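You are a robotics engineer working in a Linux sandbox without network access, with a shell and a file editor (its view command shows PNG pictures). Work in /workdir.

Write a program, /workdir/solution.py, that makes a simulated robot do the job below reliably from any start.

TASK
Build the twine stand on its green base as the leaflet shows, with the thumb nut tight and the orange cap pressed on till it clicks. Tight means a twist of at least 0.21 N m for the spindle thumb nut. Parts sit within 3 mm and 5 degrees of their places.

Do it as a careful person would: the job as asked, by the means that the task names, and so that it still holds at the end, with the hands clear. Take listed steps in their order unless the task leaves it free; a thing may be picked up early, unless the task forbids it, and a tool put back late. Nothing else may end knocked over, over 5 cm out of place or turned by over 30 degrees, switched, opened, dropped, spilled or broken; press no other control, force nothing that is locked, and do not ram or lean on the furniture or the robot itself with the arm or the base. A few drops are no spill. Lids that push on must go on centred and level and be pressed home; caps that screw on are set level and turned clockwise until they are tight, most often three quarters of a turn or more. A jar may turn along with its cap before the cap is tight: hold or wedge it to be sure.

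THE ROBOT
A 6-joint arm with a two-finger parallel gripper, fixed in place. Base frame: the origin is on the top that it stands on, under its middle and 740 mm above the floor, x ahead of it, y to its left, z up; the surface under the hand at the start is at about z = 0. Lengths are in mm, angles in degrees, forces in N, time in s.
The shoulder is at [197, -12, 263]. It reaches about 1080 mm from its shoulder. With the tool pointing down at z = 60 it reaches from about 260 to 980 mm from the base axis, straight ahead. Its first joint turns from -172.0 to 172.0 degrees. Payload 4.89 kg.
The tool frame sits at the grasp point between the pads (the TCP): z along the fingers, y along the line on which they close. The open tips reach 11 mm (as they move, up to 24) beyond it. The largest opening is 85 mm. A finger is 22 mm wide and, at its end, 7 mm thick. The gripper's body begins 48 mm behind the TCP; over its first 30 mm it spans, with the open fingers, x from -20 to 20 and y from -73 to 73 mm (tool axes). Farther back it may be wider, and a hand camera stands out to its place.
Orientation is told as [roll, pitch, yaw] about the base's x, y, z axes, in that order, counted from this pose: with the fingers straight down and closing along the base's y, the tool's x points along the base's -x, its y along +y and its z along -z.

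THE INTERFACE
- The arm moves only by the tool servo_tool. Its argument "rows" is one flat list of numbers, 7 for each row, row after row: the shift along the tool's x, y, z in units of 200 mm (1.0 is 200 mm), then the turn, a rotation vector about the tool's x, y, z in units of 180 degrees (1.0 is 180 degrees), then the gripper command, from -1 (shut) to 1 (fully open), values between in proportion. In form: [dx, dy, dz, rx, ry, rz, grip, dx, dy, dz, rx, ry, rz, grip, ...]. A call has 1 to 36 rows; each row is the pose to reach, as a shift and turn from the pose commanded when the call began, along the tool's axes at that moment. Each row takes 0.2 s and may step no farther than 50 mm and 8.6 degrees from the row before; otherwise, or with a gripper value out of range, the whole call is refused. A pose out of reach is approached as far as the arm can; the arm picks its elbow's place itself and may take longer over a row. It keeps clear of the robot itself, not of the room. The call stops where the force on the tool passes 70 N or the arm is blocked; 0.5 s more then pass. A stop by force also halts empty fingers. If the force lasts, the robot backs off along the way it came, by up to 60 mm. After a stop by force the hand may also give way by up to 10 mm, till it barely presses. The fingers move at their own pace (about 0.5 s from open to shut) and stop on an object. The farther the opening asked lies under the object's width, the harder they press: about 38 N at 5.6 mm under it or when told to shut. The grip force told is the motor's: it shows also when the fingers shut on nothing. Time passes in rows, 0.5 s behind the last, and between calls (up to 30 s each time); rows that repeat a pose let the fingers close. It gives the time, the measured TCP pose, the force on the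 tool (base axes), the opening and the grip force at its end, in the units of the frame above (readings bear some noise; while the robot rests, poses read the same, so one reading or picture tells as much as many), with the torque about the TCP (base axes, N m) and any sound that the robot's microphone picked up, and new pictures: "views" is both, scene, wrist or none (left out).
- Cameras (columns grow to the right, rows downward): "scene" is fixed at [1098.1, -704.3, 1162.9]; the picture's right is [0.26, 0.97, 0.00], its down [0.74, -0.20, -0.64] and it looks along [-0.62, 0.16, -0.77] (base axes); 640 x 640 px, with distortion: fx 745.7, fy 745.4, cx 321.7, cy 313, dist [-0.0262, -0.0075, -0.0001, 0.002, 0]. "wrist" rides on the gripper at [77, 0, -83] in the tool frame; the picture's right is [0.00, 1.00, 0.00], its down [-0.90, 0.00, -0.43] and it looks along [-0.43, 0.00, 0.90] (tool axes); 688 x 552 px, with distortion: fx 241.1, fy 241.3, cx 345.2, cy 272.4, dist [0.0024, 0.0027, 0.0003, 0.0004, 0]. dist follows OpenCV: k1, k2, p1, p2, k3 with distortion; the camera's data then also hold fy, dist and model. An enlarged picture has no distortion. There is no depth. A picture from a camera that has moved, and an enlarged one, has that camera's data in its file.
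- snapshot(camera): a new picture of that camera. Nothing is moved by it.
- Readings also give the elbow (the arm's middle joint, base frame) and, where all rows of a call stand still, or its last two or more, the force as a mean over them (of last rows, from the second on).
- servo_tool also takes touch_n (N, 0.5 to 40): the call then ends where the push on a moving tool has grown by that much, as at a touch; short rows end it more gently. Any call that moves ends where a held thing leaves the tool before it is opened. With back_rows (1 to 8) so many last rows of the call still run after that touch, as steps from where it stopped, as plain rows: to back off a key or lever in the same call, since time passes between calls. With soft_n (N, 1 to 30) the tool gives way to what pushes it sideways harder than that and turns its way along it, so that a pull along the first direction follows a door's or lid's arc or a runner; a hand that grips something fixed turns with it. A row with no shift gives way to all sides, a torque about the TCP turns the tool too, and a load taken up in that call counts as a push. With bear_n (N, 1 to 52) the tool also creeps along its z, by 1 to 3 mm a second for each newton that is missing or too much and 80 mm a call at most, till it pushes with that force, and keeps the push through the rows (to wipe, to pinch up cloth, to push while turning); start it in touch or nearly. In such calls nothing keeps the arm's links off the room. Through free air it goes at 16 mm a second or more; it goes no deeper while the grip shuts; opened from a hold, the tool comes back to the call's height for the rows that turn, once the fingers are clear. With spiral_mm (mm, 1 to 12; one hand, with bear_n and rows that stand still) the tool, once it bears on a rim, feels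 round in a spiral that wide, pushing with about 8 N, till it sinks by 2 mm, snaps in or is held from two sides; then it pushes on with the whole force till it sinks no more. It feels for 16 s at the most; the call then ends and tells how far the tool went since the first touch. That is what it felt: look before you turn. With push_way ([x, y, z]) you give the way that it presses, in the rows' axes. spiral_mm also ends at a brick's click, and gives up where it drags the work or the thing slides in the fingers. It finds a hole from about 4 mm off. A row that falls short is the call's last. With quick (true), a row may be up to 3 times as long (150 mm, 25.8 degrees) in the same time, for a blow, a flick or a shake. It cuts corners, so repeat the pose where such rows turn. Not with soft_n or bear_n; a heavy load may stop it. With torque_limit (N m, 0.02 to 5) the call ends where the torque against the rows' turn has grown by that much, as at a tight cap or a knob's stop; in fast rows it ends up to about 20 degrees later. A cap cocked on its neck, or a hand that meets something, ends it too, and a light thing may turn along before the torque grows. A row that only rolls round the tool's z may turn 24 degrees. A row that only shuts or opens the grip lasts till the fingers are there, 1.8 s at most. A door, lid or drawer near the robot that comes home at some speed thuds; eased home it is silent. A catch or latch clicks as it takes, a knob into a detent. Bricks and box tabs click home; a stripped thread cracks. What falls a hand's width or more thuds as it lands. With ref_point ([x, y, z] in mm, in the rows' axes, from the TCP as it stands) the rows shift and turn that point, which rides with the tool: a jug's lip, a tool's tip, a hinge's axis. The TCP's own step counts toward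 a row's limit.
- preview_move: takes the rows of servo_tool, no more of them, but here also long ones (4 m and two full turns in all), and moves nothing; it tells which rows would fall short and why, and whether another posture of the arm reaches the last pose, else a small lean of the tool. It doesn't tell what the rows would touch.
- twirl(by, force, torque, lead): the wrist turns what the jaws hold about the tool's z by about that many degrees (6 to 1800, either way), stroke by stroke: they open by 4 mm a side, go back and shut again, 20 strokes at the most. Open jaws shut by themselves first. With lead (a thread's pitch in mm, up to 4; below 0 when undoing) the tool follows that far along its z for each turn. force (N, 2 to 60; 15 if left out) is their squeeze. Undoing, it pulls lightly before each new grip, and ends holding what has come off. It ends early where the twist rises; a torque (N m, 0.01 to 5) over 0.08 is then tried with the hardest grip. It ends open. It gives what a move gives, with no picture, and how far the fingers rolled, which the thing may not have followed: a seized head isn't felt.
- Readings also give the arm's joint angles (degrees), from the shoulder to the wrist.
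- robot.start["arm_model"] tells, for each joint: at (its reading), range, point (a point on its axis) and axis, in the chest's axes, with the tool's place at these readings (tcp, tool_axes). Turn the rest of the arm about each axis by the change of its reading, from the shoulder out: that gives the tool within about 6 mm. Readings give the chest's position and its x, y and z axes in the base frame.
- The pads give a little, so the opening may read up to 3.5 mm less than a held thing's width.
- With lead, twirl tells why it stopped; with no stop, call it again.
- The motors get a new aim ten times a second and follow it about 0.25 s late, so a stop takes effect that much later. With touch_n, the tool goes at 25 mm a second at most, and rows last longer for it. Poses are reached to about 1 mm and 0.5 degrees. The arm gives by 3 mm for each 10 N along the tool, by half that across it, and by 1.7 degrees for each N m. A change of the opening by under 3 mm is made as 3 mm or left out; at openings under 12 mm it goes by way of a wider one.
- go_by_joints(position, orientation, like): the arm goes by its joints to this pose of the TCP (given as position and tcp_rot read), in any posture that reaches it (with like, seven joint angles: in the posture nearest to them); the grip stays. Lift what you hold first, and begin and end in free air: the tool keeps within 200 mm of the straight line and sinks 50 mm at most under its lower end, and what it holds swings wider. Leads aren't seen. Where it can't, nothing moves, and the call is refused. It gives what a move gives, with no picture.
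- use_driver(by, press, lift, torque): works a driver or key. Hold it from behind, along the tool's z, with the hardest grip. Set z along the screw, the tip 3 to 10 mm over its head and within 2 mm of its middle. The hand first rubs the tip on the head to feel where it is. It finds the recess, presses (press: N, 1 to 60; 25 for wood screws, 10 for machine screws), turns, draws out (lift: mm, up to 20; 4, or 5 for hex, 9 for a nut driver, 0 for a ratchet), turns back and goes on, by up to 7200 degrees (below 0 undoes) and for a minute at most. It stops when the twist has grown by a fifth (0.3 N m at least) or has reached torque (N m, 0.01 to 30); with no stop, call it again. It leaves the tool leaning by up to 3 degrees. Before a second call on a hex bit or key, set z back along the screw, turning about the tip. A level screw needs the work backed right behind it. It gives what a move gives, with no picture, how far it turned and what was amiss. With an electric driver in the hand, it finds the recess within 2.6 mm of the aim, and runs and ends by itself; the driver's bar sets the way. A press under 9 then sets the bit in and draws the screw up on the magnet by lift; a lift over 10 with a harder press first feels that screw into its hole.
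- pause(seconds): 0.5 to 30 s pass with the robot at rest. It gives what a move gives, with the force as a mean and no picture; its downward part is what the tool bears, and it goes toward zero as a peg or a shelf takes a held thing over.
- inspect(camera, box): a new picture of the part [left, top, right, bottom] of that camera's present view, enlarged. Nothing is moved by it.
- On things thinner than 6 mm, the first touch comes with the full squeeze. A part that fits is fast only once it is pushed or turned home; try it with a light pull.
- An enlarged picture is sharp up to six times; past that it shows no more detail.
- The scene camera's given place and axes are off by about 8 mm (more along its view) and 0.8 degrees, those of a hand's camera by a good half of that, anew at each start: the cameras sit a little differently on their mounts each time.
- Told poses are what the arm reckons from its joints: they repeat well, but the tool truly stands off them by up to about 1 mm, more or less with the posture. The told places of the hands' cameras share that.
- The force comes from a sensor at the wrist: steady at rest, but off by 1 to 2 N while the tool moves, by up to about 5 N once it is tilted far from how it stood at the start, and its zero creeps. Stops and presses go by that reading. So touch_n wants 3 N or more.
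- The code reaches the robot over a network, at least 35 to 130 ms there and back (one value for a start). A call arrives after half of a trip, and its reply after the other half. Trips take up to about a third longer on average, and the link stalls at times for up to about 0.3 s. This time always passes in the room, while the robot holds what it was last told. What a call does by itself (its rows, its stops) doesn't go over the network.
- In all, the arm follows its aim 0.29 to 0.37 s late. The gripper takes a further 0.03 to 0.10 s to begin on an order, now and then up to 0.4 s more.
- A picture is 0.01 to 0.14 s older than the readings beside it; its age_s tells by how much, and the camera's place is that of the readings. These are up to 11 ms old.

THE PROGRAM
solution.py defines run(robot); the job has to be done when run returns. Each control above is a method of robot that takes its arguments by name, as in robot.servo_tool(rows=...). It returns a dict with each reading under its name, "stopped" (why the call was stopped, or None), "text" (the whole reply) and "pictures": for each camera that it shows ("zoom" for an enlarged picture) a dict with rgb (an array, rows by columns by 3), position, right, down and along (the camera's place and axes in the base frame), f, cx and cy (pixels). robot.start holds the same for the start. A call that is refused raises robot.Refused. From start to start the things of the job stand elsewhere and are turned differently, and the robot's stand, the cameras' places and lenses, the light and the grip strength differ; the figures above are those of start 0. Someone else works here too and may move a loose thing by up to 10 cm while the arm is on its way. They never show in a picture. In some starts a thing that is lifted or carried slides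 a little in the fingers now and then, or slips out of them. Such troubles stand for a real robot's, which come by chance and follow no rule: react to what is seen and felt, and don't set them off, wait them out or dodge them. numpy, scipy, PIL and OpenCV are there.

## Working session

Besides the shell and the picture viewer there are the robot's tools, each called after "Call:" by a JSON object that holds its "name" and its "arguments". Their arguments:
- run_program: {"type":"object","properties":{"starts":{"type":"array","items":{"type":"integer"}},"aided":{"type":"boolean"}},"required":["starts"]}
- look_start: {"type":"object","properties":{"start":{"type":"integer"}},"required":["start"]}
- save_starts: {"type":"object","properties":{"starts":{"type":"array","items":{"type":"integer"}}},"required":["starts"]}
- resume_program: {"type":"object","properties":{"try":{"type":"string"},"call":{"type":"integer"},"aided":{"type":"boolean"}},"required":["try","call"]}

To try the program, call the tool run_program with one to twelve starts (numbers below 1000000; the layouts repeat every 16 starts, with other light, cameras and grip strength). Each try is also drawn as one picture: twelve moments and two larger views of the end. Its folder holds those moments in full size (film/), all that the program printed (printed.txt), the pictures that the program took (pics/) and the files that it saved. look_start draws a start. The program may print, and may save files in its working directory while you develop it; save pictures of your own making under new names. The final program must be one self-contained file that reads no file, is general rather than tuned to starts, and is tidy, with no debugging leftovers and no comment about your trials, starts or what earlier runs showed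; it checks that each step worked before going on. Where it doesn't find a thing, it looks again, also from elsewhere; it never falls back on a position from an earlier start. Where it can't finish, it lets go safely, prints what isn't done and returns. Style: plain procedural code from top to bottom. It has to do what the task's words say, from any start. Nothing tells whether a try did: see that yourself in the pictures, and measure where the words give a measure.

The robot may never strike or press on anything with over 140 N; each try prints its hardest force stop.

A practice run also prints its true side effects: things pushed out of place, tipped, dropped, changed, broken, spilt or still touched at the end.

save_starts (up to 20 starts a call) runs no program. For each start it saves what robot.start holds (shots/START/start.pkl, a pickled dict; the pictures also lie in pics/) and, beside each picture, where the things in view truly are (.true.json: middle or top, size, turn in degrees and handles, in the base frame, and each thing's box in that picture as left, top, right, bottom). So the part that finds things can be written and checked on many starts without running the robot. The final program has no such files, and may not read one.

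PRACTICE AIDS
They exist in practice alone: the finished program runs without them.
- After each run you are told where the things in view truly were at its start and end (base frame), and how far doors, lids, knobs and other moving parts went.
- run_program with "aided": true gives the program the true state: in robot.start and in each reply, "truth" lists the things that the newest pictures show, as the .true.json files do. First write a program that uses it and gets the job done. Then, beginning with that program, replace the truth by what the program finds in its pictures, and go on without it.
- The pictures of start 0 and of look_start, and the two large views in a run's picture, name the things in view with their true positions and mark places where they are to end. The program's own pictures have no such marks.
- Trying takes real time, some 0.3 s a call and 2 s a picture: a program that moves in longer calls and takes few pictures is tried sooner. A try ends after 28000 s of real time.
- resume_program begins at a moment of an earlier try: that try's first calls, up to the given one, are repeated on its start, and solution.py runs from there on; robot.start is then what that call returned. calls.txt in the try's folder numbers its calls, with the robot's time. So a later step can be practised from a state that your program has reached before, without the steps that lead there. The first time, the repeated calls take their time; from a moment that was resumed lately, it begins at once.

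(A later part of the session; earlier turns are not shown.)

```bash
cd /workdir && cat src/e_arm.py src/f_find.py
```

```text
# ---------------------------------------------------------------- the arm's shape and reach

def fingertip(opening):
    """How far the fingertips reach past the TCP."""
    return float(np.interp(opening, [0, 20, 40, 60, 85], [24.2, 24.3, 22.8, 19.3, 11]))


def posture(hand):
    """The arm at that pose: its first and last joints' angles, its stretch, and points along wrist and forearm."""
    axes = pose_axes(hand)
    wrist = hand[:3] + 242 * axes[:, 2]
    swing = bearing(wrist - SHOULDER) - np.degrees(np.arcsin(134 / max(apart(wrist, SHOULDER), 134)))
    side = heading(swing + 90)
    ahead = unit(np.cross(side, axes[:, 2]))
    bend = wrist - 100 * ahead
    end = bend - 134 * side
    stretch, back = np.linalg.norm(SHOULDER - end), unit(SHOULDER - end)
    cosine = np.clip((392 ** 2 + stretch ** 2 - 425 ** 2) / (2 * 392 * stretch), -1, 1)
    forearm = cosine * back + np.sqrt(1 - cosine ** 2) * np.cross(side, back)
    links = [wrist, wrist - 50 * ahead, bend, bend - 67 * side, *(end + d * forearm for d in range(0, 400, 65))]
    roll = np.degrees(np.arctan2(axes[:, 1] @ ahead, axes[:, 0] @ ahead))
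    return SimpleNamespace(swing=swing, roll=roll, stretch=stretch, links=np.array(links), back=back)


def reachable(hand):
    arm = posture(hand)
    return 160 < arm.stretch < 808 and abs(arm.roll) < 168


def within_reach(hand):
    """The pose, drawn in towards the arm's foot or moved out from it as far as need be."""
    hand, outward = hand.copy(), unit(hand[:2] - SHOULDER[:2])
    while posture(hand).stretch > 808 and apart(hand, SHOULDER) > 400:
        hand[:2] -= 2 * outward
    while posture(hand).stretch < 200 and apart(hand, SHOULDER) < 400:
        hand[:2] += 2 * outward
    return hand


def unwound(hand):
    """The same pose, with the yaw counted so that the last joint stays within its range."""
    arm = posture(hand)
    return hand + [0, 0, 0, 360 * np.round((arm.swing - arm.roll - hand[3]) / 360), 0, 0]


def arm_balls(hand, opening):
    """Balls that cover the hand and the lower arm: their centres, their radii, and the gaps they should keep."""
    face, tip = opening / 2, -fingertip(opening)
    finger = [(x, face + 3.5, tip + z, 3.5, 5) for x in (-7.5, 0, 7.5) for z in (3.5, 10)]
    finger += [(x, face + y, tip + z, r, 7) for x in (-5, 5) for y, z, r in ((5, 20, 6), (6, 31, 7), (12, 45, 11))]
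    finger += [(0, face + 18, tip + 56, 15, 8), (0, face / 2 + 30, tip + 78, 20, 8), (0, 22, 68, 20, 8)]
    balls = finger + [(x, -y, *rest) for x, y, *rest in finger] + [(0, 0, z, 42, 10) for z in (92, 130, 170, 205)]
    balls = np.array(balls + [(0, 0, 68, 20, 6), (36, 0, 115, 30, 10), (-48, 0, 110, 24, 10), (-80, 0, 100, 34, 10)])
    links = posture(hand).links
    return (np.vstack([placed(balls[:, :3], hand), links]), np.r_[balls[:, 3], np.full(len(links), 52)],
            np.r_[balls[:, 4], np.full(len(links), 25)])


def crowding(hand, opening, obstacles):
    """0 where the arm keeps all its gaps at that pose, 1 where it touches something, and more beyond."""
    centres, radii, margins = arm_balls(hand, opening)
    gaps = obstacles.query(centres, distance_upper_bound=80)[0] - radii
    over_table = (centres[:, 2] - radii) * np.where(radii > 10, 1, margins)
    return float(np.max(np.maximum(0, 1 - np.minimum(gaps, over_table) / margins)))


def load_crowding(job, hand, obstacles):
    """The same for the part in the hand, if there is one."""
    if not job.held:
        return 0.0
    points = placed(placed(PARTS[job.held].model.edges[::4, 0], job.in_hand), hand)
    return float(1 - min(obstacles.query(points, distance_upper_bound=20)[0].min(), 20) / 20)


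def model_of(name):
    return BLOCK if name == "block" else PARTS[name].model


def known_things(job, without=None):
    """Points that fill everything known to stand on the table, but for the part of that name."""
    clouds = [placed(BASE.cloud, job.base), placed(SPINDLE.cloud, job.base)]
    clouds += [placed(LEAFLET, pose) for pose in job.leaflets]
    clouds += [placed(model_of(name).cloud, pose) for name, pose in job.poses.items() if name != without]
    return np.vstack(clouds)


def obstacles_for(job, without=None):
    return cKDTree(np.vstack([known_things(job, without), job.clutter]), balanced_tree=False)


# ---------------------------------------------------------------- moving and looking

def note(job, reply):
    """Takes in a reply's readings, and notices a click, or a part that has shifted in the fingers or left them."""
    job.reply, job.width = reply, reply["width"]
    job.hand = unwound(np.array([*reply["position"], *reply["tcp_rot"][::-1]], float))
    job.force = np.array(reply.get("mean force", reply["force"]), float)
    job.clicked |= "snap" in reply["text"] or "click" in reply["text"]
    if job.held and (job.width < job.gripped - 2.5 or "left the tool" in reply["text"]):
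        name, job.gripped = job.held, job.width
        if job.width > job.opening + 2:
            raise Setback(f"the {name} has shifted in the fingers")
        job.held = None
        job.poses[name] = upright([*placed(job.in_hand[:3], job.hand)[:2], PARTS[name].grip])
        raise Setback(f"the {name} slipped out of the fingers")
    return reply


def steps_to(start, end, step=45):
    count = int(np.ceil(max(1, np.linalg.norm(end[:3] - start[:3]) / step, np.abs(end - start)[3:].sum() / 8)))
    return [start + (end - start) * k / count for k in range(1, count + 1)]


def rows_for(job, start, route):
    """Poses as the rows of a call that begins at start."""
    tool, rows = pose_axes(start) @ DOWN, []
    for pose in route:
        turn = Rotation.from_matrix(tool.T @ pose_axes(pose) @ DOWN).as_rotvec()
        rows += [*(pose[:3] - start[:3]) @ tool / 200, *turn / np.pi, job.opening / 42.5 - 1]
    return [float(value) for value in rows]


def follow(job, route, **options):
    """Moves the hand through these poses. False where the move was stopped or fell short."""
    for first in range(0, len(route), 36):
        rows = rows_for(job, route[first - 1] if first else job.hand, route[first:first + 36])
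        reply = note(job, job.robot.servo_tool(rows=rows, **options))
        if reply["stopped"] or "out of reach" in reply["text"]:
            return False
    return True


def glide(job, hand, step=45, **options):
    return follow(job, steps_to(job.hand, unwound(hand), step) + ([] if options else [unwound(hand)]), **options)


def shift(job, vector, step=10, **options):
    return glide(job, job.hand + [*vector, 0, 0, 0], step, **options)


def set_jaws(job, opening):
    job.opening = min(opening, 85)
    follow(job, [job.hand])


def route_to(job, hand):
    """The way up, across and down to a pose, at the lowest level where it is clear."""
    hand, obstacles, routes = unwound(hand), obstacles_for(job), []
    for level in 175, 215, 255, 305:
        high = [within_reach(np.r_[end[:2], max(end[2], level), end[3:]]) for end in (job.hand, hand)]
        tight = max(max(crowding(pose, job.opening, obstacles), load_crowding(job, pose, obstacles))
                    for pose in steps_to(*high, 20))
        routes += [(tight, level, steps_to(job.hand, high[0]) + steps_to(*high) + steps_to(high[1], hand))]
        if tight < 0.3:
            break
    return min(routes)[2]


def passable(job, hand):
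    """Whether the arm can get to a pose without meeting its own body or the end of a joint."""
    if not reachable(hand):
        return False
    route = route_to(job, hand)
    rows = rows_for(job, job.hand, route[::-1][::len(route) // 37 + 1][::-1])
    return "every row is in reach" in job.robot.preview_move(rows=rows)["text"]


def first_passable(job, options):
    """Of (cost, hand pose, ...) options, the cheapest that the arm can get to, counting in its wrist's turn."""
    for option in sorted(options, key=lambda option: option[0] + abs(unwound(option[1])[3] - job.hand[3]) / 100)[:40]:
        if passable(job, option[1]):
            return option
    raise Setback("a place is out of the arm's reach")


def best_pose(job, options, without=None):
    """Of (cost, hand pose) options, the best pose once its crowding is counted in."""
    obstacles = obstacles_for(job, without)
    return first_passable(job, [(cost + 100 * crowding(hand, job.opening, obstacles) ** 2, hand)
                                for cost, hand in options if reachable(hand)])[1]


def travel(job, hand):
    if not follow(job, route_to(job, hand) + [unwound(hand)]) or np.linalg.norm(job.hand[:3] - hand[:3]) > 8:
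        raise Setback("the arm was held up on its way")


def swing_out(job, hand):
    """From wherever the arm starts to a high pose, with the wrist going round the arm's foot."""
    ends = []
    for pose in job.hand, unwound(hand):
        swing, wrist = posture(pose).swing, pose[:3] + 242 * pose_axes(pose)[:, 2] - SHOULDER
        ends += [np.r_[swing, wrist @ heading(swing), wrist[2], pose[3:]]]
    route = []
    for way in np.linspace(*ends, 37)[1:]:
        wrist = SHOULDER + way[1] * heading(way[0]) + 134 * heading(way[0] + 90) + way[2] * UP
        pose = np.r_[wrist - 242 * pose_axes(way)[:, 2], way[3:]]
        route += steps_to(route[-1] if route else job.hand, pose)
    follow(job, route)


def wide_view(job):
    view = remount(make_view(job.robot.snapshot(camera="wrist")["pictures"]["wrist"], job.hand, 290), job.mount)
    colours(view)
    job.table = view.table
    return view


def close_view(job, point, radius):
    """An enlarged picture of the ball of that radius round a point."""
    lens, axes = job.lens, pose_axes(job.hand)
    eye = job.hand[:3] + axes @ (lens.eye + job.mount[:3])
    camera = SimpleNamespace(eye=eye, axes=axes @ lens.axes, f=lens.f, centre=lens.centre, dist=lens.dist)
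    size = np.array(lens.rgb.shape[1::-1])
    half = size * np.clip(lens.f[0] * radius / max((point - eye) @ camera.axes[:, 2], 1) / size[1], 1 / 12, 0.45)
    middle = np.clip(project(camera, point), half, size - half)
    reply = job.robot.inspect(camera="wrist", box=[int(value) for value in (*middle - half, *middle + half)])
    return remount(make_view(reply["pictures"]["zoom"], job.hand, table=job.table), job.mount)


def go_look(job, point, height, ahead, yaw=None):
    """Brings the TCP to that height, and that far past a point: at 77 the camera is straight over it."""
    options = []
    for turn in range(-180, 180, 20):
        hand = upright([*point[:2], height], turn + (job.hand[3] if yaw is None else yaw))
        hand[:3] += ahead * heading(hand[3])
        options += [(apart(hand, within_reach(hand)) / 4 + abs(turn) / 4 * (yaw is not None), within_reach(hand))]
    travel(job, best_pose(job, options))
    if job.opening < 60:
        set_jaws(job, 60)


def quarter_turn(job):
    """The hand's yaw after a quarter turn towards the middle of its range."""
    return job.hand[3] + (90 if posture(job.hand).roll > 0 else -90)


# ---------------------------------------------------------------- finding things

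def find_base(job):
    """Finds the base from the scene camera, then from above; if it isn't there, looks round the arm for it."""
    scene = make_view(job.robot.start["pictures"]["scene"])
    places = [spot([scene], BASE_PATCH, SHOULDER, 1100)[1][:3]]
    places += [SHOULDER + 600 * heading(bearing(places[0]) + turn) for turn in (0, -30, 30, -60, 60)]
    shift(job, UP * max(0, 335 - job.hand[2]), 30)
    for place in places:
        swing_out(job, within_reach(upright([*place[:2], 330], bearing(place))))
        match, rough = spot([wide_view(job)], BASE_PATCH, place, 400)
        if match > 0.35:
            glide(job, within_reach(upright([*(rough[:3] + 77 * heading(job.hand[3]))[:2], 330], job.hand[3])))
            view = close_view(job, rough[:3], 160)
            ends = [upright(rough[:3] + 40 * heading(yaw), yaw) for yaw in (rough[3], rough[3] + 180)]
            job.base, _ = max((fit([view], BASE, end, [4, 4, 0, 2, 0, 0]) for end in ends), key=lambda found: found[1])
            return
    raise Impasse("the green base was not found")


def sight_base(job):
    """Looks closely at the spindle and the socket from three sides, which also tells how the camera is mounted."""
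    for _ in range(3):
        sights, swing = [], posture(job.base).swing
        for yaw in swing + np.array([120, 0, -120]):
            for model, place, radius in (SOCKET, SOCKET_AT, 40), (SPINDLE_TIP, TIP_AT, 25):
                for ahead in 77, 0:
                    go_look(job, placed(place, job.base), 160, ahead, yaw)
                    sights += [(close_view(job, placed(place, job.base), radius), model, place)]
        job.mount, job.base, miss = calibrate(sights, job.base)
        if miss < 2:
            return
    raise Impasse("the spindle and the socket could not be made out")


def survey(job, centre, radius):
    """Wide views from high up, in a ring round centre."""
    views = []
    for turn in -150, -90, -30, 30, 90, 150:
        yaw = posture(upright(centre)).swing + turn
        hand = within_reach(upright([*(centre + (77 - radius) * heading(yaw))[:2], 325], yaw))
        if passable(job, hand):
            travel(job, hand)
            views += [wide_view(job)]
    return views


def ground_under(job, places):
    """The height of what a thing would lie on at a place, or at each of several."""
    places = np.asarray(places)[..., :3] * [1, 1, 0]
    height = np.zeros(places.shape[:-1])
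    for model, pose, top in (BASE, job.base, 14), (BLOCK, job.poses.get("block"), 26), (BASE, job.base, 34):
        if pose is not None:
            height = np.where(inside(model.bodies, (places + (top - 2) * UP - pose[:3]) @ pose_axes(pose)), top, height)
    return height


def loose_things(job):
    return ["block"] + [name for name in PARTS if name not in job.done and name != job.held]


def post_in_block(job, views):
    """The poses that the post may have in its block: first the one that it was seen in, else the likelier."""
    block, item, last = job.poses["block"], PARTS["post"], job.poses.get("post")
    blocks = block, block + [0, 0, 0, 180, 0, 0]
    ends = [upright(placed(POST_IN_BLOCK + item.grip * UP, pose), pose[3]) for pose in blocks]
    return sorted(ends, key=lambda end: (last is None or apart(end, last) > 15,
                                         -fit(views, item.model, end, [1, 1, 0, 0, 0, 0], (1.5,))[1]))


def spot_thing(job, views, name, centre, half):
    """Looks for a thing near centre and notes roughly where it is. False if it isn't seen there."""
    leads = job.false_leads.get(name, [])
    for pose in post_in_block(job, views) if name == "post" and "block" in job.poses else []:
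        if apart(pose, centre) < half and all(apart(pose, lead) > 20 for lead in leads):
            job.poses[name] = pose
            return True
    shun = [*leads, *(point for pose in job.leaflets for point in placed(BEHIND_LEAFLET, pose))]
    shun += [job.poses[other][:3] for other in job.done]
    if name == "spool" and "block" in job.poses:
        shun += list(placed(BLOCK.cloud[::10], job.poses["block"]))
    if name == "weight" and "carrier" in job.poses:
        shun += [job.poses["carrier"][:3]]
    patches = [(BLOCK_PATCH, 0.3)] if name == "block" else [(PARTS[name].patch, 0.2)]
    for patch, least in [(LYING_POST_PATCH, 0.3)] * (name == "post") + patches:
        match, pose = spot(views, patch, centre, half, shun)
        if match > least:
            if name == "block":
                job.poses[name], _ = fit(views, BLOCK, pose, [2, 2, 0, 1.5, 0, 0], (2, 1.5))
            else:
                job.poses[name] = raised(pose, ground_under(job, pose) + PARTS[name].grip)
            return True
    return False


def note_clutter(job, views, centre, half):
    """Marks as obstacles whatever these views show there that is neither table nor a known thing."""
    points = grid(centre, half, 4, 0)
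    odd = plan_map(views, points, WOOD)[1] > 0.9
    for view in views:
        plain, seen = plan_map([view], points, WOOD, BEECH, TWINE, GREEN)
        odd &= (plain < 0.3) | (seen < 0.9)
    places = points[cv2.morphologyEx(odd.astype("u1"), cv2.MORPH_OPEN, np.ones((3, 3))) > 0]
    places = places[cKDTree(known_things(job)[:, :2]).query(places[:, :2])[0] > 9]
    elsewhere = np.max(np.abs(job.clutter[:, :2] - centre[:2]), axis=1) > half
    job.clutter = np.vstack([job.clutter[elsewhere], *(places + height * UP for height in range(4, 65, 10))])


def look_around(job, radius=170):
    """Surveys the table and notes where the leaflets, the block, the loose parts and the bare patches are."""
    centre = placed([-40, 0, 0], job.base)
    views = survey(job, centre, radius)
    job.leaflets = job.leaflets or find_leaflets(views, centre)
    for name in loose_things(job):
        spot_thing(job, views, name, centre, 350 + radius)
    points = grid(centre, 380, 5, 0)
    room = 5 * cv2.distanceTransform((plan_map(views, points, WOOD)[0] > 0.45).astype("u1"), cv2.DIST_L2, 5)
    job.bare = points[20:-20:4, 20:-20:4].reshape(-1, 3), room[20:-20:4, 20:-20:4].ravel()


def is_credible(job, views, item, pose):
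    """Whether a part at that pose would rest on the ground without sinking in, and its colour is seen there."""
    points = placed(item.model.cloud, pose)
    gaps = points[:, 2] - ground_under(job, points)
    in_block = item.square and slant(pose_axes(pose)) < 10
    return (in_block or gaps.min() < 3.5 and np.percentile(gaps, 4) > -3) and colour_match(views, item, pose) > 0.3


def make_out(job, views, name):
    """The pose of a part that close views show near its rough place, or None."""
    item = PARTS[name]
    ground, best, match = raised(job.poses[name], -item.grip), None, 0.42
    for pose, score in fits_resting(views, item, ground):
        # Upside down, a part shows the edges that it shows upright and fainter ones, so that way gets a head start.
        score += {0: 0.02, 180: 0.08}.get(round(pose[4]), 0)
        if score > match and is_credible(job, views, item, pose):
            best, match = pose, score
    for pose, score in fits_leaning(views, item, ground) if match < (0.46 if name == "spool" else 0.56) else []:
        if score - 0.04 > match and is_credible(job, views, item, pose):
            best, match = pose, score - 0.04
    return best


def look_closely(job, name):
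    """Looks for a part round where it was last seen, and notes exactly how it lies. False if it isn't there."""
    item, place, wide = PARTS[name], job.poses[name][:3], []
    for side in range(2):
        go_look(job, place, 250, 77, quarter_turn(job) if side else None)
        wide += [wide_view(job)]
    for other in loose_things(job):
        if other != name and other in job.poses and apart(job.poses[other], place) < 150:
            spot_thing(job, wide, other, job.poses[other], 110)
    if not (spot_thing(job, wide, name, place, 130) and spot_thing(job, wide, name, job.poses[name], 70)):
        return False
    rough, views = job.poses[name], []
    beside_stand = apart(rough, placed([-50, 0, 0], job.base)) < 130
    for ahead in 0, 77:
        yaw = quarter_turn(job) if ahead else bearing(job.base - rough) if beside_stand else None
        go_look(job, rough, max(155, rough[2] + item.height - item.grip + 45), ahead, yaw)
        views += [close_view(job, placed(item.middle, rough), 25 + 0.6 * item.size)]
    pose = make_out(job, views, name)
    if pose is None:
        job.false_leads[name] += [rough[:3]]
        return False
    job.poses[name] = pose
    note_clutter(job, wide, pose, 130)
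    return True


def follow_leads(job, name):
    """Looks closely where a part was last seen, and once more if something else there was taken for it."""
    for _ in range(2):
        leads = len(job.false_leads[name])
        if look_closely(job, name):
            return True
        if len(job.false_leads[name]) == leads:
            break
    del job.poses[name]
    return False


def locate(job, name):
    """Finds a loose part: where it was, else by surveying the table in ever wider rings, twice over."""
    for radii in (170, 170, 220, 270), (120, 220, 320, 370):
        job.false_leads[name] = []
        for radius in radii:
            if name not in job.poses:
                look_around(job, radius)
            if name in job.poses and follow_leads(job, name):
                return
    raise Impasse(f"the {name} was not found")
```

```bash
cd /workdir && cat src/g_work.py
```

```text
# ---------------------------------------------------------------- picking up

def grasp_options(job, name, pose):
    """The ways to take a part at that pose: (cost, the hand's pose, that pose, its pose in the hand, the opening)."""
    item, options = PARTS[name], []
    obstacles, floor = obstacles_for(job, name), ground_under(job, pose) + 1.5
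    pitches = [sign * pitch for pitch in (8, 15, 25, 35, 45, *range(60, 180, 15)) for sign in (1, -1)]
    for spin in range(0, 360, 90 if item.square else 15):
        for pitch in 0, 180, *pitches:
            axes = pose_axes(pose) @ pose_axes([0, 0, 0, spin, -pitch, 0])
            if slant(axes) > 61 or abs(axes[2, 1]) > 0.5:
                continue
            for off_centre in 0, 7 * np.sign(axes[2, 0]):
                corner = (11 - abs(off_centre)) * abs(axes[2, 0]) + (item.width / 2 + 7) * abs(axes[2, 1])
                depth = min(item.depth, (pose[2] - floor - corner) / axes[2, 2])
                if depth > 2.5:
                    break
            in_hand = np.array([-off_centre, 0, depth - fingertip(item.width), 0, pitch, 0])
            hand = np.r_[pose[:3] - axes @ in_hand[:3], Rotation.from_matrix(axes).as_euler("ZYX", degrees=True)]
            above = hand + [*30 * axes[:, 2], 0, 0, 0]
            if depth < -1 or not reachable(hand) or not reachable(raised(above, 40)):
                continue
            cost = slant(axes) / 2 + abs(hand[5]) + 3 * (item.depth - depth)
            cost += np.interp(abs(pitch), [0, 45, 60, 120, 180], [0, 22, 60, 90, 210])
            for room, extra in (16, 0), (7, 8):
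                tight = max(crowding(hand, item.width, obstacles),
                            *(crowding(place, item.width + room, obstacles) for place in (hand, above, raised(above, 40))))
                options += [(cost + extra + 100 * tight ** 2 + 1000 * (tight > 1), hand, pose, in_hand,
                             item.width + room)]
    return options


def drag_clear(job, name):
    """Draws a part that cannot be gripped where it lies towards the open, with the shut fingertips on its top."""
    points, obstacles, options = placed(PARTS[name].model.cloud, job.poses[name]), obstacles_for(job, name), []
    top = points[points[:, 2] > points[:, 2].max() - 2].mean(0)
    walls = cKDTree(obstacles.data[obstacles.data[:, 2] > points[:, 2].min() + 3, :2])
    way = max((35 * heading(yaw) for yaw in range(0, 360, 15)),
              key=lambda way: sum(walls.query((points[::10] + k * way)[:, :2])[0].min() for k in (0.3, 0.6, 1)))
    corners = np.array([(x, y, -fingertip(0)) for x in (-11, 11) for y in (-7, 7)])
    for yaw in range(0, 360, 15):
        for lean in range(-50, 51, 10):
            for turn in (yaw, lean, 0), (yaw, 0, lean):
                tips = placed(corners, np.array([0, 0, 0, *turn]))
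                hand = np.r_[top + 5 * UP - tips[tips[:, 2] < tips[:, 2].min() + 0.1].mean(0), turn]
                above = hand + [*30 * pose_axes(hand)[:, 2], 0, 0, 0]
                way_through = raised(above, 40), above, raised(hand, -5), hand + [*way, 0, 0, 0]
                if all(reachable(place) for place in way_through):
                    tight = max(crowding(place, 0, obstacles) for place in way_through)
                    options += [(abs(lean) / 5 + 100 * tight ** 2, hand, above)]
    job.opening = 0
    _, hand, above = first_passable(job, options)
    travel(job, above)
    glide(job, hand, 5, touch_n=4)
    shift(job, -14 * UP, 1, touch_n=4)
    shift(job, way, 3, touch_n=15)
    shift(job, 30 * pose_axes(hand)[:, 2])
    job.poses[name] = job.poses[name] + [*way, 0, 0, 0]


def pick_up(job, name):
    """Grips a part where it was just seen, and lifts it."""
    item, pose = PARTS[name], job.poses[name]
    options = grasp_options(job, name, pose)
    if item.reversible and slant(pose_axes(pose)) > 30:
        options += grasp_options(job, name, np.r_[placed(2 * item.middle, pose), pose[3:] + [0, 180, 0]])
    cost, hand, pose, in_hand, job.opening = first_passable(job, options)
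    axis, top = pose_axes(hand)[:, 2], placed(item.model.cloud, pose)[:, 2].max()
    if top < 72 and (cost > 1000 or job.misses >= 2):
        job.misses = 0
        drag_clear(job, name)
        raise Setback(f"the {name} had to be drawn into the open first")
    travel(job, within_reach(hand + [*30 * axis + max(top - pose[2] + item.depth - 10, 0) * UP, 0, 0, 0]))
    view = close_view(job, placed(item.middle, pose), 25 + 0.6 * item.size)
    seen, match = fit([view], item.model, pose, [1, 1, 0, 0, 0, 0], (3, 2))
    if match < 0.36 or apart(seen, pose) > 5:
        raise Setback(f"the {name} is no longer where it was")
    hand[:2] += seen[:2] - pose[:2]
    job.misses += 1
    glide(job, hand + [*30 * axis, 0, 0, 0], 20)
    glide(job, hand, 5, touch_n=6)
    if np.linalg.norm(job.hand[:3] - hand[:3]) > 3:
        shift(job, 40 * axis)
        raise Setback(f"the fingers met something beside the {name}")
    set_jaws(job, item.width - 10)
    if abs(job.width - item.width) > 2.5:
        set_jaws(job, item.width + 16)
        shift(job, 40 * axis)
        raise Setback(f"the fingers missed the {name}")
    in_hand[:3] = (seen[:3] - job.hand[:3]) @ pose_axes(job.hand) * [1, 0, 1]
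    job.held, job.in_hand, job.gripped, job.misses = name, in_hand, job.width, 0
    del job.poses[name]
    glide(job, within_reach(raised(job.hand, 35)), 7)
    if slant(pose_axes(hand)) > 20:
        glide(job, within_reach(job.hand + [*30 * axis, 0, 0, 0]), 10)


def check_grip(job):
    """Sees how the held part sits in the fingers now: as before, or sunk, or turned too, or slid any way."""
    item, axes = PARTS[job.held], pose_axes(job.hand)
    view = close_view(job, placed(placed(item.middle, job.in_hand), job.hand), 12 + 0.55 * item.size)
    view.eye, view.axes = (view.eye - job.hand[:3]) @ axes, axes.T @ view.axes
    pose, match = fit([view], item.model, job.in_hand, [0.3, 0.3, 0, 0, 0.5 * item.square, 0], (4, 2.5))
    for along, turn in (0, 0), (0, 5), (4, 5):
        slid, better = fit([view], item.model, job.in_hand, [along, 0.3, 4, 0, turn, 0], (6, 4, 2.5))
        if better > match + 0.05:
            pose, match = slid, better
    job.in_hand = pose * [1, 0, 1, 1, 1, 1]


# ---------------------------------------------------------------- putting down

def hand_for(job, foot, yaw):
    """The hand's pose that stands the held part upright with its foot at that place."""
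    hand = np.array([0, 0, 0, yaw, -job.in_hand[4], 0])
    hand[:3] = foot + PARTS[job.held].grip * UP - pose_axes(hand) @ job.in_hand[:3]
    return hand


def foot_of(job):
    return placed(placed(-PARTS[job.held].grip * UP, job.in_hand), job.hand)


def let_go(job, pose):
    """Opens the fingers and draws them back from the held part, which is left at that pose."""
    name, job.held = job.held, None
    job.poses[name] = pose
    set_jaws(job, PARTS[name].width + 12)
    shift(job, 25 * pose_axes(job.hand)[:, 2])


def set_aside(job):
    """Sets the held part down on bare table, as nearly upright as the hand can turn it; or flat, if it is tall."""
    item, (places, room), options = PARTS[job.held], job.bare, []
    room = np.minimum(room, obstacles_for(job).query(places + 10 * UP)[0])
    awkward = np.abs(np.linalg.norm((places - SHOULDER)[:, :2], axis=1) - 600)
    merit = np.minimum(room, 110) - (np.linalg.norm(places - job.base[:3], axis=1) + awkward) / 10
    aim = -job.in_hand[4]
    if abs(aim) > 50 and item.height > item.width:
        aim -= 90 * np.sign(aim)
    for pitch in {float(np.clip(aim, -limit, limit)) for limit in (35, 45, 55)}:
        for yaw in range(0, 360, 30):
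            points = placed(placed(item.model.cloud, job.in_hand), np.array([0, 0, 0, yaw, pitch, 0]))
            lowest = [*points.mean(0)[:2], points[:, 2].min()]
            options += [(abs(aim - pitch) - merit[k], np.r_[places[k] - lowest, yaw, pitch, 0])
                        for k in np.argsort(-merit)[:40:4]]
    hand = best_pose(job, options)
    travel(job, raised(hand, 50))
    glide(job, raised(hand, -2), 2, touch_n=3)
    let_go(job, upright([*placed(placed(item.middle, job.in_hand), job.hand)[:2], item.grip]))


def target_of(job, name):
    """The top of what a part goes on or into."""
    pin = PARTS[name].pin
    if pin == "post":
        return placed([0, 0, PARTS["post"].height - PARTS["post"].grip], job.poses["post"])
    return placed(TIP_AT if pin == "spindle" else SOCKET_AT, job.base)


def carry_to(job, foot, yaw):
    """Carries the held part to stand with its foot at that place, and corrects for any slide on the way."""
    travel(job, hand_for(job, foot, yaw))
    for _ in range(3):
        check_grip(job)
        error = np.linalg.norm(foot_of(job) - foot) + abs(job.hand[4] + job.in_hand[4])
        glide(job, hand_for(job, foot, yaw), 10)
        if error < 2.5:
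            break


def thread_on(job, top, yaw):
    """Starts the held part on the pin or into the socket whose top that is, by feel if need be."""
    for width in 4, 6, 8:
        carry_to(job, top + 15 * UP, yaw)
        shift(job, (top[2] + 3 - foot_of(job)[2]) * UP, 4, touch_n=5)
        shift(job, -10 * UP, 1, touch_n=5)
        if foot_of(job)[2] > top[2] - 4:
            down = [float(value) for value in -UP @ pose_axes(job.hand) @ DOWN]
            follow(job, [job.hand] * 2, bear_n=5, spiral_mm=width, push_way=down)
        if foot_of(job)[2] < top[2] - 4:
            return
        shift(job, 10 * UP)
    raise Setback(f"the {job.held} would not go on")


def put_on(job, name):
    """Puts the held part on its pin, or into the socket, and lowers it as far as it goes or the hand has room."""
    item, top = PARTS[name], target_of(job, name)
    deepest = np.array([*top[:2], max(item.seat, top[2] - 40)])
    hands = [hand_for(job, deepest, job.base[3] + turn) for turn in range(0, 360, 90 if item.square else 15)]
    thread_on(job, top, best_pose(job, [(abs(posture(hand).roll) / 50, hand) for hand in hands
                                        if reachable(raised(hand, top[2] + 15 - deepest[2]))])[3])
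    obstacles, drop, most = obstacles_for(job), 0, foot_of(job)[2] - item.seat - 1.5
    limit = max(0.8, crowding(job.hand, job.width, obstacles))
    while drop < most and crowding(raised(job.hand, -drop - 1), job.width, obstacles) <= limit:
        drop += 1
    if not shift(job, -drop * UP, 2, touch_n=8, soft_n=2):
        shift(job, 3 * UP)
    let_go(job, upright([*top[:2], item.seat + item.grip], job.base[3]))


# ---------------------------------------------------------------- checking and finishing

def height_in_place(job, name):
    """Looks at a part on its pin from two sides: how far it stands above its seat, or None if it isn't there."""
    item, top, views = PARTS[name], target_of(job, name), []
    seated = upright([*top[:2], item.seat + item.grip], job.base[3])
    for side in range(2):
        go_look(job, top, 175, 0, quarter_turn(job) if side else None)
        views += [close_view(job, placed(item.middle, seated), 20 + 0.6 * item.size)]
    sway = 0.7 * item.square
    pose, match = fit(views, item.model, seated, [0.7, 0.7, 3, 0, sway, sway], (5, 3.5, 2.5))
    if match < 0.32 or apart(pose, top) > 4 or colour_match(views, item, pose) < 0.12:
        return None
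    job.poses[name] = pose
    return pose[2] - seated[2]


def is_seated(name, height):
    """Whether a part at that height over its seat is in place; the nut may be anywhere down its thread."""
    return height is not None and -3 - NUT_RUN * (name == "nut") < height < 3


def tighten_nut(job):
    """Runs the nut down its thread and makes it tight."""
    item = PARTS["nut"]
    job.opening = item.width + 14
    place = [*job.base[:2], job.poses["nut"][2] + fingertip(item.width) - 3]
    hands = [upright(place, yaw) for yaw in range(0, 360, 15)]
    hand = best_pose(job, [(abs(posture(hand).roll), hand) for hand in hands], "nut")
    travel(job, raised(hand, 25))
    glide(job, hand, 5, touch_n=6)
    tight = False
    for _ in range(5):
        tight = tight or "rose to the torque" in note(job, job.robot.twirl(by=720, lead=1.25, torque=0.25))["text"]
    note(job, job.robot.twirl(by=45, lead=1.25, torque=0.3))
    shift(job, 30 * UP)
    height = height_in_place(job, "nut")
    if not tight or height is None or abs(height + NUT_RUN) > 2.5:
        raise Setback("the nut is not tight yet")


def press_cap(job):
    """Presses the cap home with the shut fingertips."""
    item, pose = PARTS["cap"], job.poses["cap"]
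    job.opening = 0
    place = [*pose[:2], pose[2] + item.height - item.grip + fingertip(0) + 6]
    travel(job, best_pose(job, [(0, upright(place, yaw)) for yaw in range(0, 360, 15)]))
    free = job.force[2]
    shift(job, -12 * UP, 1, touch_n=3)
    for _ in range(20):
        if job.force[2] - free < (15 if job.clicked else 35):
            follow(job, [raised(job.hand, -1)] * 3)
    shift(job, 30 * UP)
    if not job.clicked or not is_seated("cap", height_in_place(job, "cap")):
        raise Setback("the cap has not clicked home")


def clear_way(job, name):
    """Moves aside any loose part that lies where this one goes."""
    for other in loose_things(job)[1:]:
        room = (PARTS[name].width + PARTS[other].width) / 2 + 8
        if other != name and other in job.poses and apart(job.poses[other], target_of(job, name)) < room:
            locate(job, other)
            pick_up(job, other)
            set_aside(job)


def try_part(job, name):
    """One try at getting a part into its place and making it fast."""
    near = name in job.poses and apart(job.poses[name], target_of(job, name)) < 60
    height = height_in_place(job, name) if near else None
    if not is_seated(name, height):
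        if height is None:
            clear_way(job, name)
            locate(job, name)
        pick_up(job, name)
        check_grip(job)
        if abs(job.in_hand[4]) > 50:
            raise Setback(f"the {name} has to be turned over first")
        job.clicked = False
        put_on(job, name)
        if not is_seated(name, height_in_place(job, name)):
            raise Setback(f"the {name} is not in its place")
    if name == "nut":
        tighten_nut(job)
    if name == "cap":
        press_cap(job)


def free_hand(job):
    """Draws the hand up clear of things, and sets down whatever it holds."""
    try:
        glide(job, within_reach(raised(job.hand, max(0, 215 - job.hand[2]))), 20)
        if job.held:
            set_aside(job)
    except (Setback, job.robot.Refused) as trouble:
        print(trouble)


def install(job, name):
    for _ in range(12):
        try:
            if not job.held:
                try_part(job, name)
                return
        except Setback as setback:
            print(setback)
        free_hand(job)
    raise Impasse(f"the {name} could not be fitted")


def start_job(robot):
    """All that is known about the robot and the table."""
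    job = SimpleNamespace(robot=robot, opening=85, mount=np.zeros(6), table=None, base=None, leaflets=[], poses={},
                          clutter=np.zeros((0, 3)), bare=None, false_leads={}, held=None, in_hand=None, gripped=0,
                          misses=0, clicked=False, done=[])
    note(job, robot.start)
    job.lens, axes = make_view(robot.start["pictures"]["wrist"]), pose_axes(job.hand)
    job.lens.eye, job.lens.axes = (job.lens.eye - job.hand[:3]) @ axes, axes.T @ job.lens.axes
    return job


def run(robot):
    job = start_job(robot)
    try:
        find_base(job)
        look_around(job)
        sight_base(job)
        for name in PARTS:
            install(job, name)
            job.done += [name]
    except (Setback, Impasse, robot.Refused) as trouble:
        print(trouble)
    free_hand(job)
    left = [name for name in PARTS if name not in job.done]
    print("Not fitted: " + ", ".join(left) if left else "The twine stand is built.")
```

```bash
cd /workdir && cat dev/dbg.py dev/lg.py dev/res.py dev/drop.py dev/ed.py rep.sh; ls runs | tail -30; ls dev; nproc
```

```text
# ================================================================ development hooks
import time as _time, pickle as _pickle
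np.set_printoptions(precision=2, suppress=True, linewidth=200)
_J = SimpleNamespace(job=None, n=0, tiles=[], states={}, truth=None, log=[], ctx='', t0=_time.process_time())
def _wrap(name, before=None, after=None):
    f = globals()[name]
    def g(*a, **k):
        if before: before(*a, **k)
        r = f(*a, **k)
        if after: after(r, *a, **k)
        return r
    globals()[name] = g
def _tile(view, model, p, text, size=300):
    im = np.clip(view.rgb.astype('f4') * 130 / np.median(view.rgb.max(2)), 0, 255).astype('u1')
    pt, _ = outline(model, pose_axes(p).T @ (view.eye - p[:3])); uv = project(view, placed(pt, p))
    c = (uv.min(0) + uv.max(0)) / 2; h = (uv.max(0) - uv.min(0)).max() * .75
    k = size / (2 * h); M = np.array([[k, 0, size / 2 - k * c[0]], [0, k, size / 2 - k * c[1]]])
    im = cv2.warpAffine(im, M, (size, size), flags=cv2.INTER_AREA)
    for q in uv @ M[:, :2].T + M[:, 2]: cv2.circle(im, (int(q[0] * 16), int(q[1] * 16)), 12, (0, 255, 255), -1, cv2.LINE_AA, 4)
    cv2.putText(im, text, (3, 14), 0, .45, (255, 255, 0), 1); _J.tiles.append(im)
def _say(*a): print('[%d %.0fs]' % (_J.n, _J.job.reply['clock']), *a)
def _name(model): return next((n for n, i in PARTS.items() if i.model is model), None)
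def _keep(v): return dict(png=cv2.imencode('.png', v.rgb)[1].tobytes(), **{k: x for k, x in vars(v).items() if k not in ('rgb', 'cache')})
def _after_start(job, robot):
    _J.job = job
    class R:
        start = robot.start; Refused = robot.Refused
        def __getattr__(s, n):
            def f(**k):
                _J.n += 1; r = getattr(robot, n)(**k)
                if n == 'inspect': _J.truth = r.get('truth')
                if n == 'preview_move' and 'every row is in' not in r['text']: print('    preview', r['text'][:110].strip())
                if 'position' in r and (r['stopped'] or 'heard' in r['text'] or 'short' in r['text'] or n == 'twirl' or 'spiral_mm' in k):
                    print('    call', _J.n, n, {a: b for a, b in k.items() if a != 'rows'}, r['position'], 'F', r['force'], 'w', r['width'], '|', '; '.join(l for l in r['text'].split('\n') if not l.startswith(('clock', 'position', 'tcp_rot', 'force', 'mean force', 'wrist_t', 'width', 'grip_f', 'joint', 'elbow', 'chest'))).replace("the force on the tool changed by as much as was asked; the commanded pose now lies on the row's line, as far along as the tool got", 'TOUCH')[:260])
                return r
            return f
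    job.robot = R()
_wrap('start_job', after=_after_start)
import sys as _sys
_NAMES = dict(carrier='spool carrier', spool='twine spool', cone='centring cone', nut='spindle thumb nut', post='square guide post', pulley='guide pulley', weight='drag weight', cap='post cap')
def _thing(name):
    t = _J.truth['things'] if isinstance(_J.truth, dict) else _J.truth or []
    return next((x for x in t if x['name'] == _NAMES.get(name)), None)
def _true(name, who, pose):
    t = _thing(name)
    if not t: return []
    mid = placed(PARTS[name].middle, pose); c = np.array(t['centre'])
    if who == 'check_grip': c = (c - _J.job.hand[:3]) @ pose_axes(_J.job.hand)
    return ['| true-est', (c - mid).round(1), 'tilt', t['tilt']]
def _after_fit(r, views, model, pose, spread, blurs=None):
    who = _sys._getframe(2).f_code.co_name
    if who in ('pick_up', 'height_in_place') or who == 'check_grip' and spread[2] == 0:
        _say('  fit', who, _name(model), 'd', r[0] - pose, 'm %.2f' % r[1], *_true(_name(model), who, r[0]))
        _tile(views[-1], model, r[0], '%d %s %.2f' % (_J.n, who, r[1]))
        if not _J.log or _J.log[-1]['n'] != _J.n: _J.log.append(dict(n=_J.n, who=who, name=_name(model), views=[_keep(v) for v in views], pose=pose, out=r, truth=_thing(_name(model)), hand=_J.job.hand))
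_wrap('fit', after=_after_fit)
def _after_rest(r, job, views, name):
    item = PARTS[name]; m = 0 if r is None else float(edge_match(views, item.model, r[None], 2)[0])
    _say('  resting' if m else 'NOT MADE OUT', name, r, 'm %.2f' % m, *_true(name, 'rest', job.poses[name] if r is None else r))
    if m: _tile(views[-1], item.model, r, '%d rest %.2f' % (_J.n, m))
    _J.log.append(dict(n=_J.n, who='rest', name=name, views=[_keep(v) for v in views], pose=job.poses[name], out=(r, m), truth=_thing(name), base=job.base, poses=dict(job.poses)))
_wrap('make_out', after=_after_rest)
_wrap('fits_leaning', after=lambda r, v, item, g: _say('  leaning', _name(item.model), *['%.0f:%.2f' % (slant(pose_axes(p)), m) for p, m in r]))
_wrap('colour_match', after=lambda r, v, item, p: r < 0.4 and _say('    colour', _name(item.model), '%.2f' % r))
_wrap('calibrate', after=lambda r, *a: _say('calibrated', *r))
def _after_around(r, job, *a):
    _say('around', {n: p[:4].round().tolist() for n, p in job.poses.items() if n not in job.done}, 'leaflets', [p[:4].round().tolist() for p in job.leaflets])
_wrap('look_around', after=_after_around)
_wrap('survey', after=lambda r, job, *a: _J.log.append(dict(n=_J.n, who='survey', views=[_keep(v) for v in r], base=job.base)))
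_wrap('grasp_options', after=lambda r, job, name, p: _say('  grasp', name, len(r), r and '%.0f %s %.0s%s %s' % min(r, key=lambda o: o[0])))
def _before_try(job, name):
    _say('TRY', name); _J.states[_J.n] = _pickle.dumps({k: v for k, v in vars(job).items() if k not in ('robot', 'reply')})
_wrap('try_part', before=_before_try)
_wrap('let_go', before=lambda job, *a: _say('  let go', job.held, job.held and foot_of(job), 'F', job.force, 'gf', job.reply['grip_force']))
def _after_grip(r, job):
    if np.abs(job.in_hand - _J.was).max() > 1.5: _say('  SLID', job.held, _J.was, '->', job.in_hand, *_true(job.held, 'check_grip', job.in_hand))
_wrap('check_grip', before=lambda job: setattr(_J, 'was', job.in_hand.copy()), after=_after_grip)
_run = run
def run(robot):
    try: _run(robot)
    finally:
        T = _J.tiles
        while len(T) % 8: T.append(0 * T[0])
        if T: cv2.imwrite('fits.png', np.vstack([np.hstack(T[i:i + 8]) for i in range(0, len(T), 8)])[..., ::-1])
        _pickle.dump(_J.log, open('log.pkl', 'wb')); _pickle.dump(_J.states, open('states.pkl', 'wb')); print(' ' * 2600); print('cpu %.0f' % (_time.process_time() - _J.t0), 'calls', _J.n)
import sys,glob,pickle,cv2,numpy as np
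from types import SimpleNamespace
exec(''.join(open(f).read() for f in sorted(glob.glob('/workdir/src/[a-y]_*.py'))))
np.set_printoptions(precision=2,suppress=True,linewidth=200)
def view(d):
    d=dict(d); png=d.pop('png'); return SimpleNamespace(rgb=cv2.imdecode(np.frombuffer(png,'u1'),1),cache={},**{'table':None,**d})
def entries(pat,*who):
    for f in sorted(glob.glob('/workdir/runs/%s/log.pkl'%pat)):
        for e in pickle.load(open(f,'rb')):
            if e['who'] in who:
                e['run']=f.split('/')[-2]; e['views']=[view(v) for v in e['views']]; yield e
def tile(v,model,p,text,size=300,zoom=.75):
    im = np.clip(v.rgb.astype('f4') * 130 / np.median(v.rgb.max(2)), 0, 255).astype('u1')
    pt, _ = outline(model, pose_axes(p).T @ (v.eye - p[:3])); uv = project(v, placed(pt, p))
    c = (uv.min(0) + uv.max(0)) / 2; h = (uv.max(0) - uv.min(0)).max() * zoom
    k = size / (2 * h); M = np.array([[k, 0, size / 2 - k * c[0]], [0, k, size / 2 - k * c[1]]])
    im = cv2.warpAffine(im, M, (size, size), flags=cv2.INTER_AREA)
    for q in uv @ M[:, :2].T + M[:, 2]: cv2.circle(im, (int(q[0] * 16), int(q[1] * 16)), 12, (0, 255, 255), -1, cv2.LINE_AA, 4)
    cv2.putText(im, text, (3, 14), 0, .45, (255, 255, 0), 1); return im
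def sheet(T,out,cols=4):
    T=list(T)
    while len(T)%cols: T.append(0*T[0])
    cv2.imwrite(out,np.vstack([np.hstack(T[i:i+cols]) for i in range(0,len(T),cols)])[...,::-1])
def _resume(robot, folder, n):
    st = _pickle.loads(_pickle.load(open('/workdir/runs/%s/states.pkl' % folder, 'rb'))[n])
    job = SimpleNamespace(robot=robot, **{'misses': 0, 'gripped': 0, 'table': None, **st}); _after_start(job, robot); _J.n = n
    note(job, job.robot.pause(seconds=0.5)); wide_view(job); return job
_dropped = set(); _put_on = put_on
def put_on(job, name):
    if name in _dropped or name in ("carrier", "spool", "cone", "nut"): return _put_on(job, name)
    _dropped.add(name)
    rnd = np.random.default_rng(int(abs(job.lens.f[0]) * 1000) + len(_dropped)); obstacles = obstacles_for(job)
    for _ in range(1000):
        place = placed([rnd.uniform(-150, 70), rnd.uniform(-65, 65), rnd.uniform(25, 90)], job.base)
        hand = hand_for(job, place, rnd.uniform(0, 360)); hand[4] += rnd.normal() * 5
        if reachable(hand) and crowding(hand, PARTS[name].width + 14, obstacles) < 0.5 and load_crowding(job, hand, obstacles) < 0.7 and passable(job, hand): break
    travel(job, hand)
    job.held = None; job.poses[name] = upright([*placed(job.in_hand[:3], job.hand)[:2], PARTS[name].grip])
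    set_jaws(job, PARTS[name].width + 14); job.robot.pause(seconds=2)
    free_hand(job)
    _J.truth = job.robot.snapshot(camera='wrist').get('truth'); t = _thing(name)
    print('DROP', name, t and (((np.array(t['centre']) - job.base[:3]) @ pose_axes(job.base)).round(), t['tilt']))
    raise Setback('dropped on purpose')
def sub(f,a,b,cnt=1):
    f=f if '/' in f else __import__('glob').glob('/workdir/src/%s_*.py'%f)[0]
    s=open(f).read(); assert a in s,(f,a); open(f,'w').write(s.replace(a,b,cnt))
def fn(f,name,new):
    "replace a whole top-level function"
    import re,glob
    f=glob.glob('/workdir/src/%s_*.py'%f)[0]; s=open(f).read()
    m=re.search(r'^def %s\(.*?(?=^\n\n(def |# ---|class )|\Z)'%name,s,re.S|re.M); assert m,name
    open(f,'w').write(s[:m.start()]+new.strip('\n')+'\n'+s[m.end():])
#!/bin/sh
# prints the notable lines of runs
for d in /workdir/runs/$1; do echo "== $(basename $d)"; grep -v -e '^\[.*\] \(TRY\|  fit\|  resting\|  grasp\|  let go\|around\|calibrated\|    colour\)' -e TOUCH -e 'rolled: 720' -e "'by': 45" -e '^\.\.\.' -e '^ *$' -e 'rose to the torque' -e preview -e 'on purpose' -e 'w 8[0-9.]* | heard: thud' $d/printed.txt | sed -e 's/; the commanded pose.*//' -e "s/'push_way.*}//" -e 's/stops so far[^;]*;//' -e 's/servo_tool//' -e 's/  */ /g' | cut -c1-${2:-170} | head -${3:-25}; done
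017_start10
017_start11
017_start12
017_start13
017_start7
017_start9
018_start7
019_start1
019_start14
019_start15
019_start2
019_start3
019_start4
019_start5
019_start6
019_start8
020_start5
021_start5
022_start15
022_start2
022_start3
022_start4
023_start15
023_start2
023_start3
023_start4
024_start15
024_start2
024_start3
024_start4
an1.py
an2.py
an3.py
c0.py
cal.pkl
dbg.py
drop.py
e1.py
e2.py
e3.py
e4.py
e5.py
e6.py
e7.py
ed.py
fix.py
hand.pkl
lg.py
lib0.py
res.py
t0.py
t1.py
t2.py
t3.py
t4.py
t5.py
t6.py
t7.py
t8.py
u1.py
u2.py
u3.py
u4.py
u5.py
u6.py
u7.py
u8.py
u9.py
v0.py
v1.py
v2.py
x1.py
x2.py
x3.py
2
```

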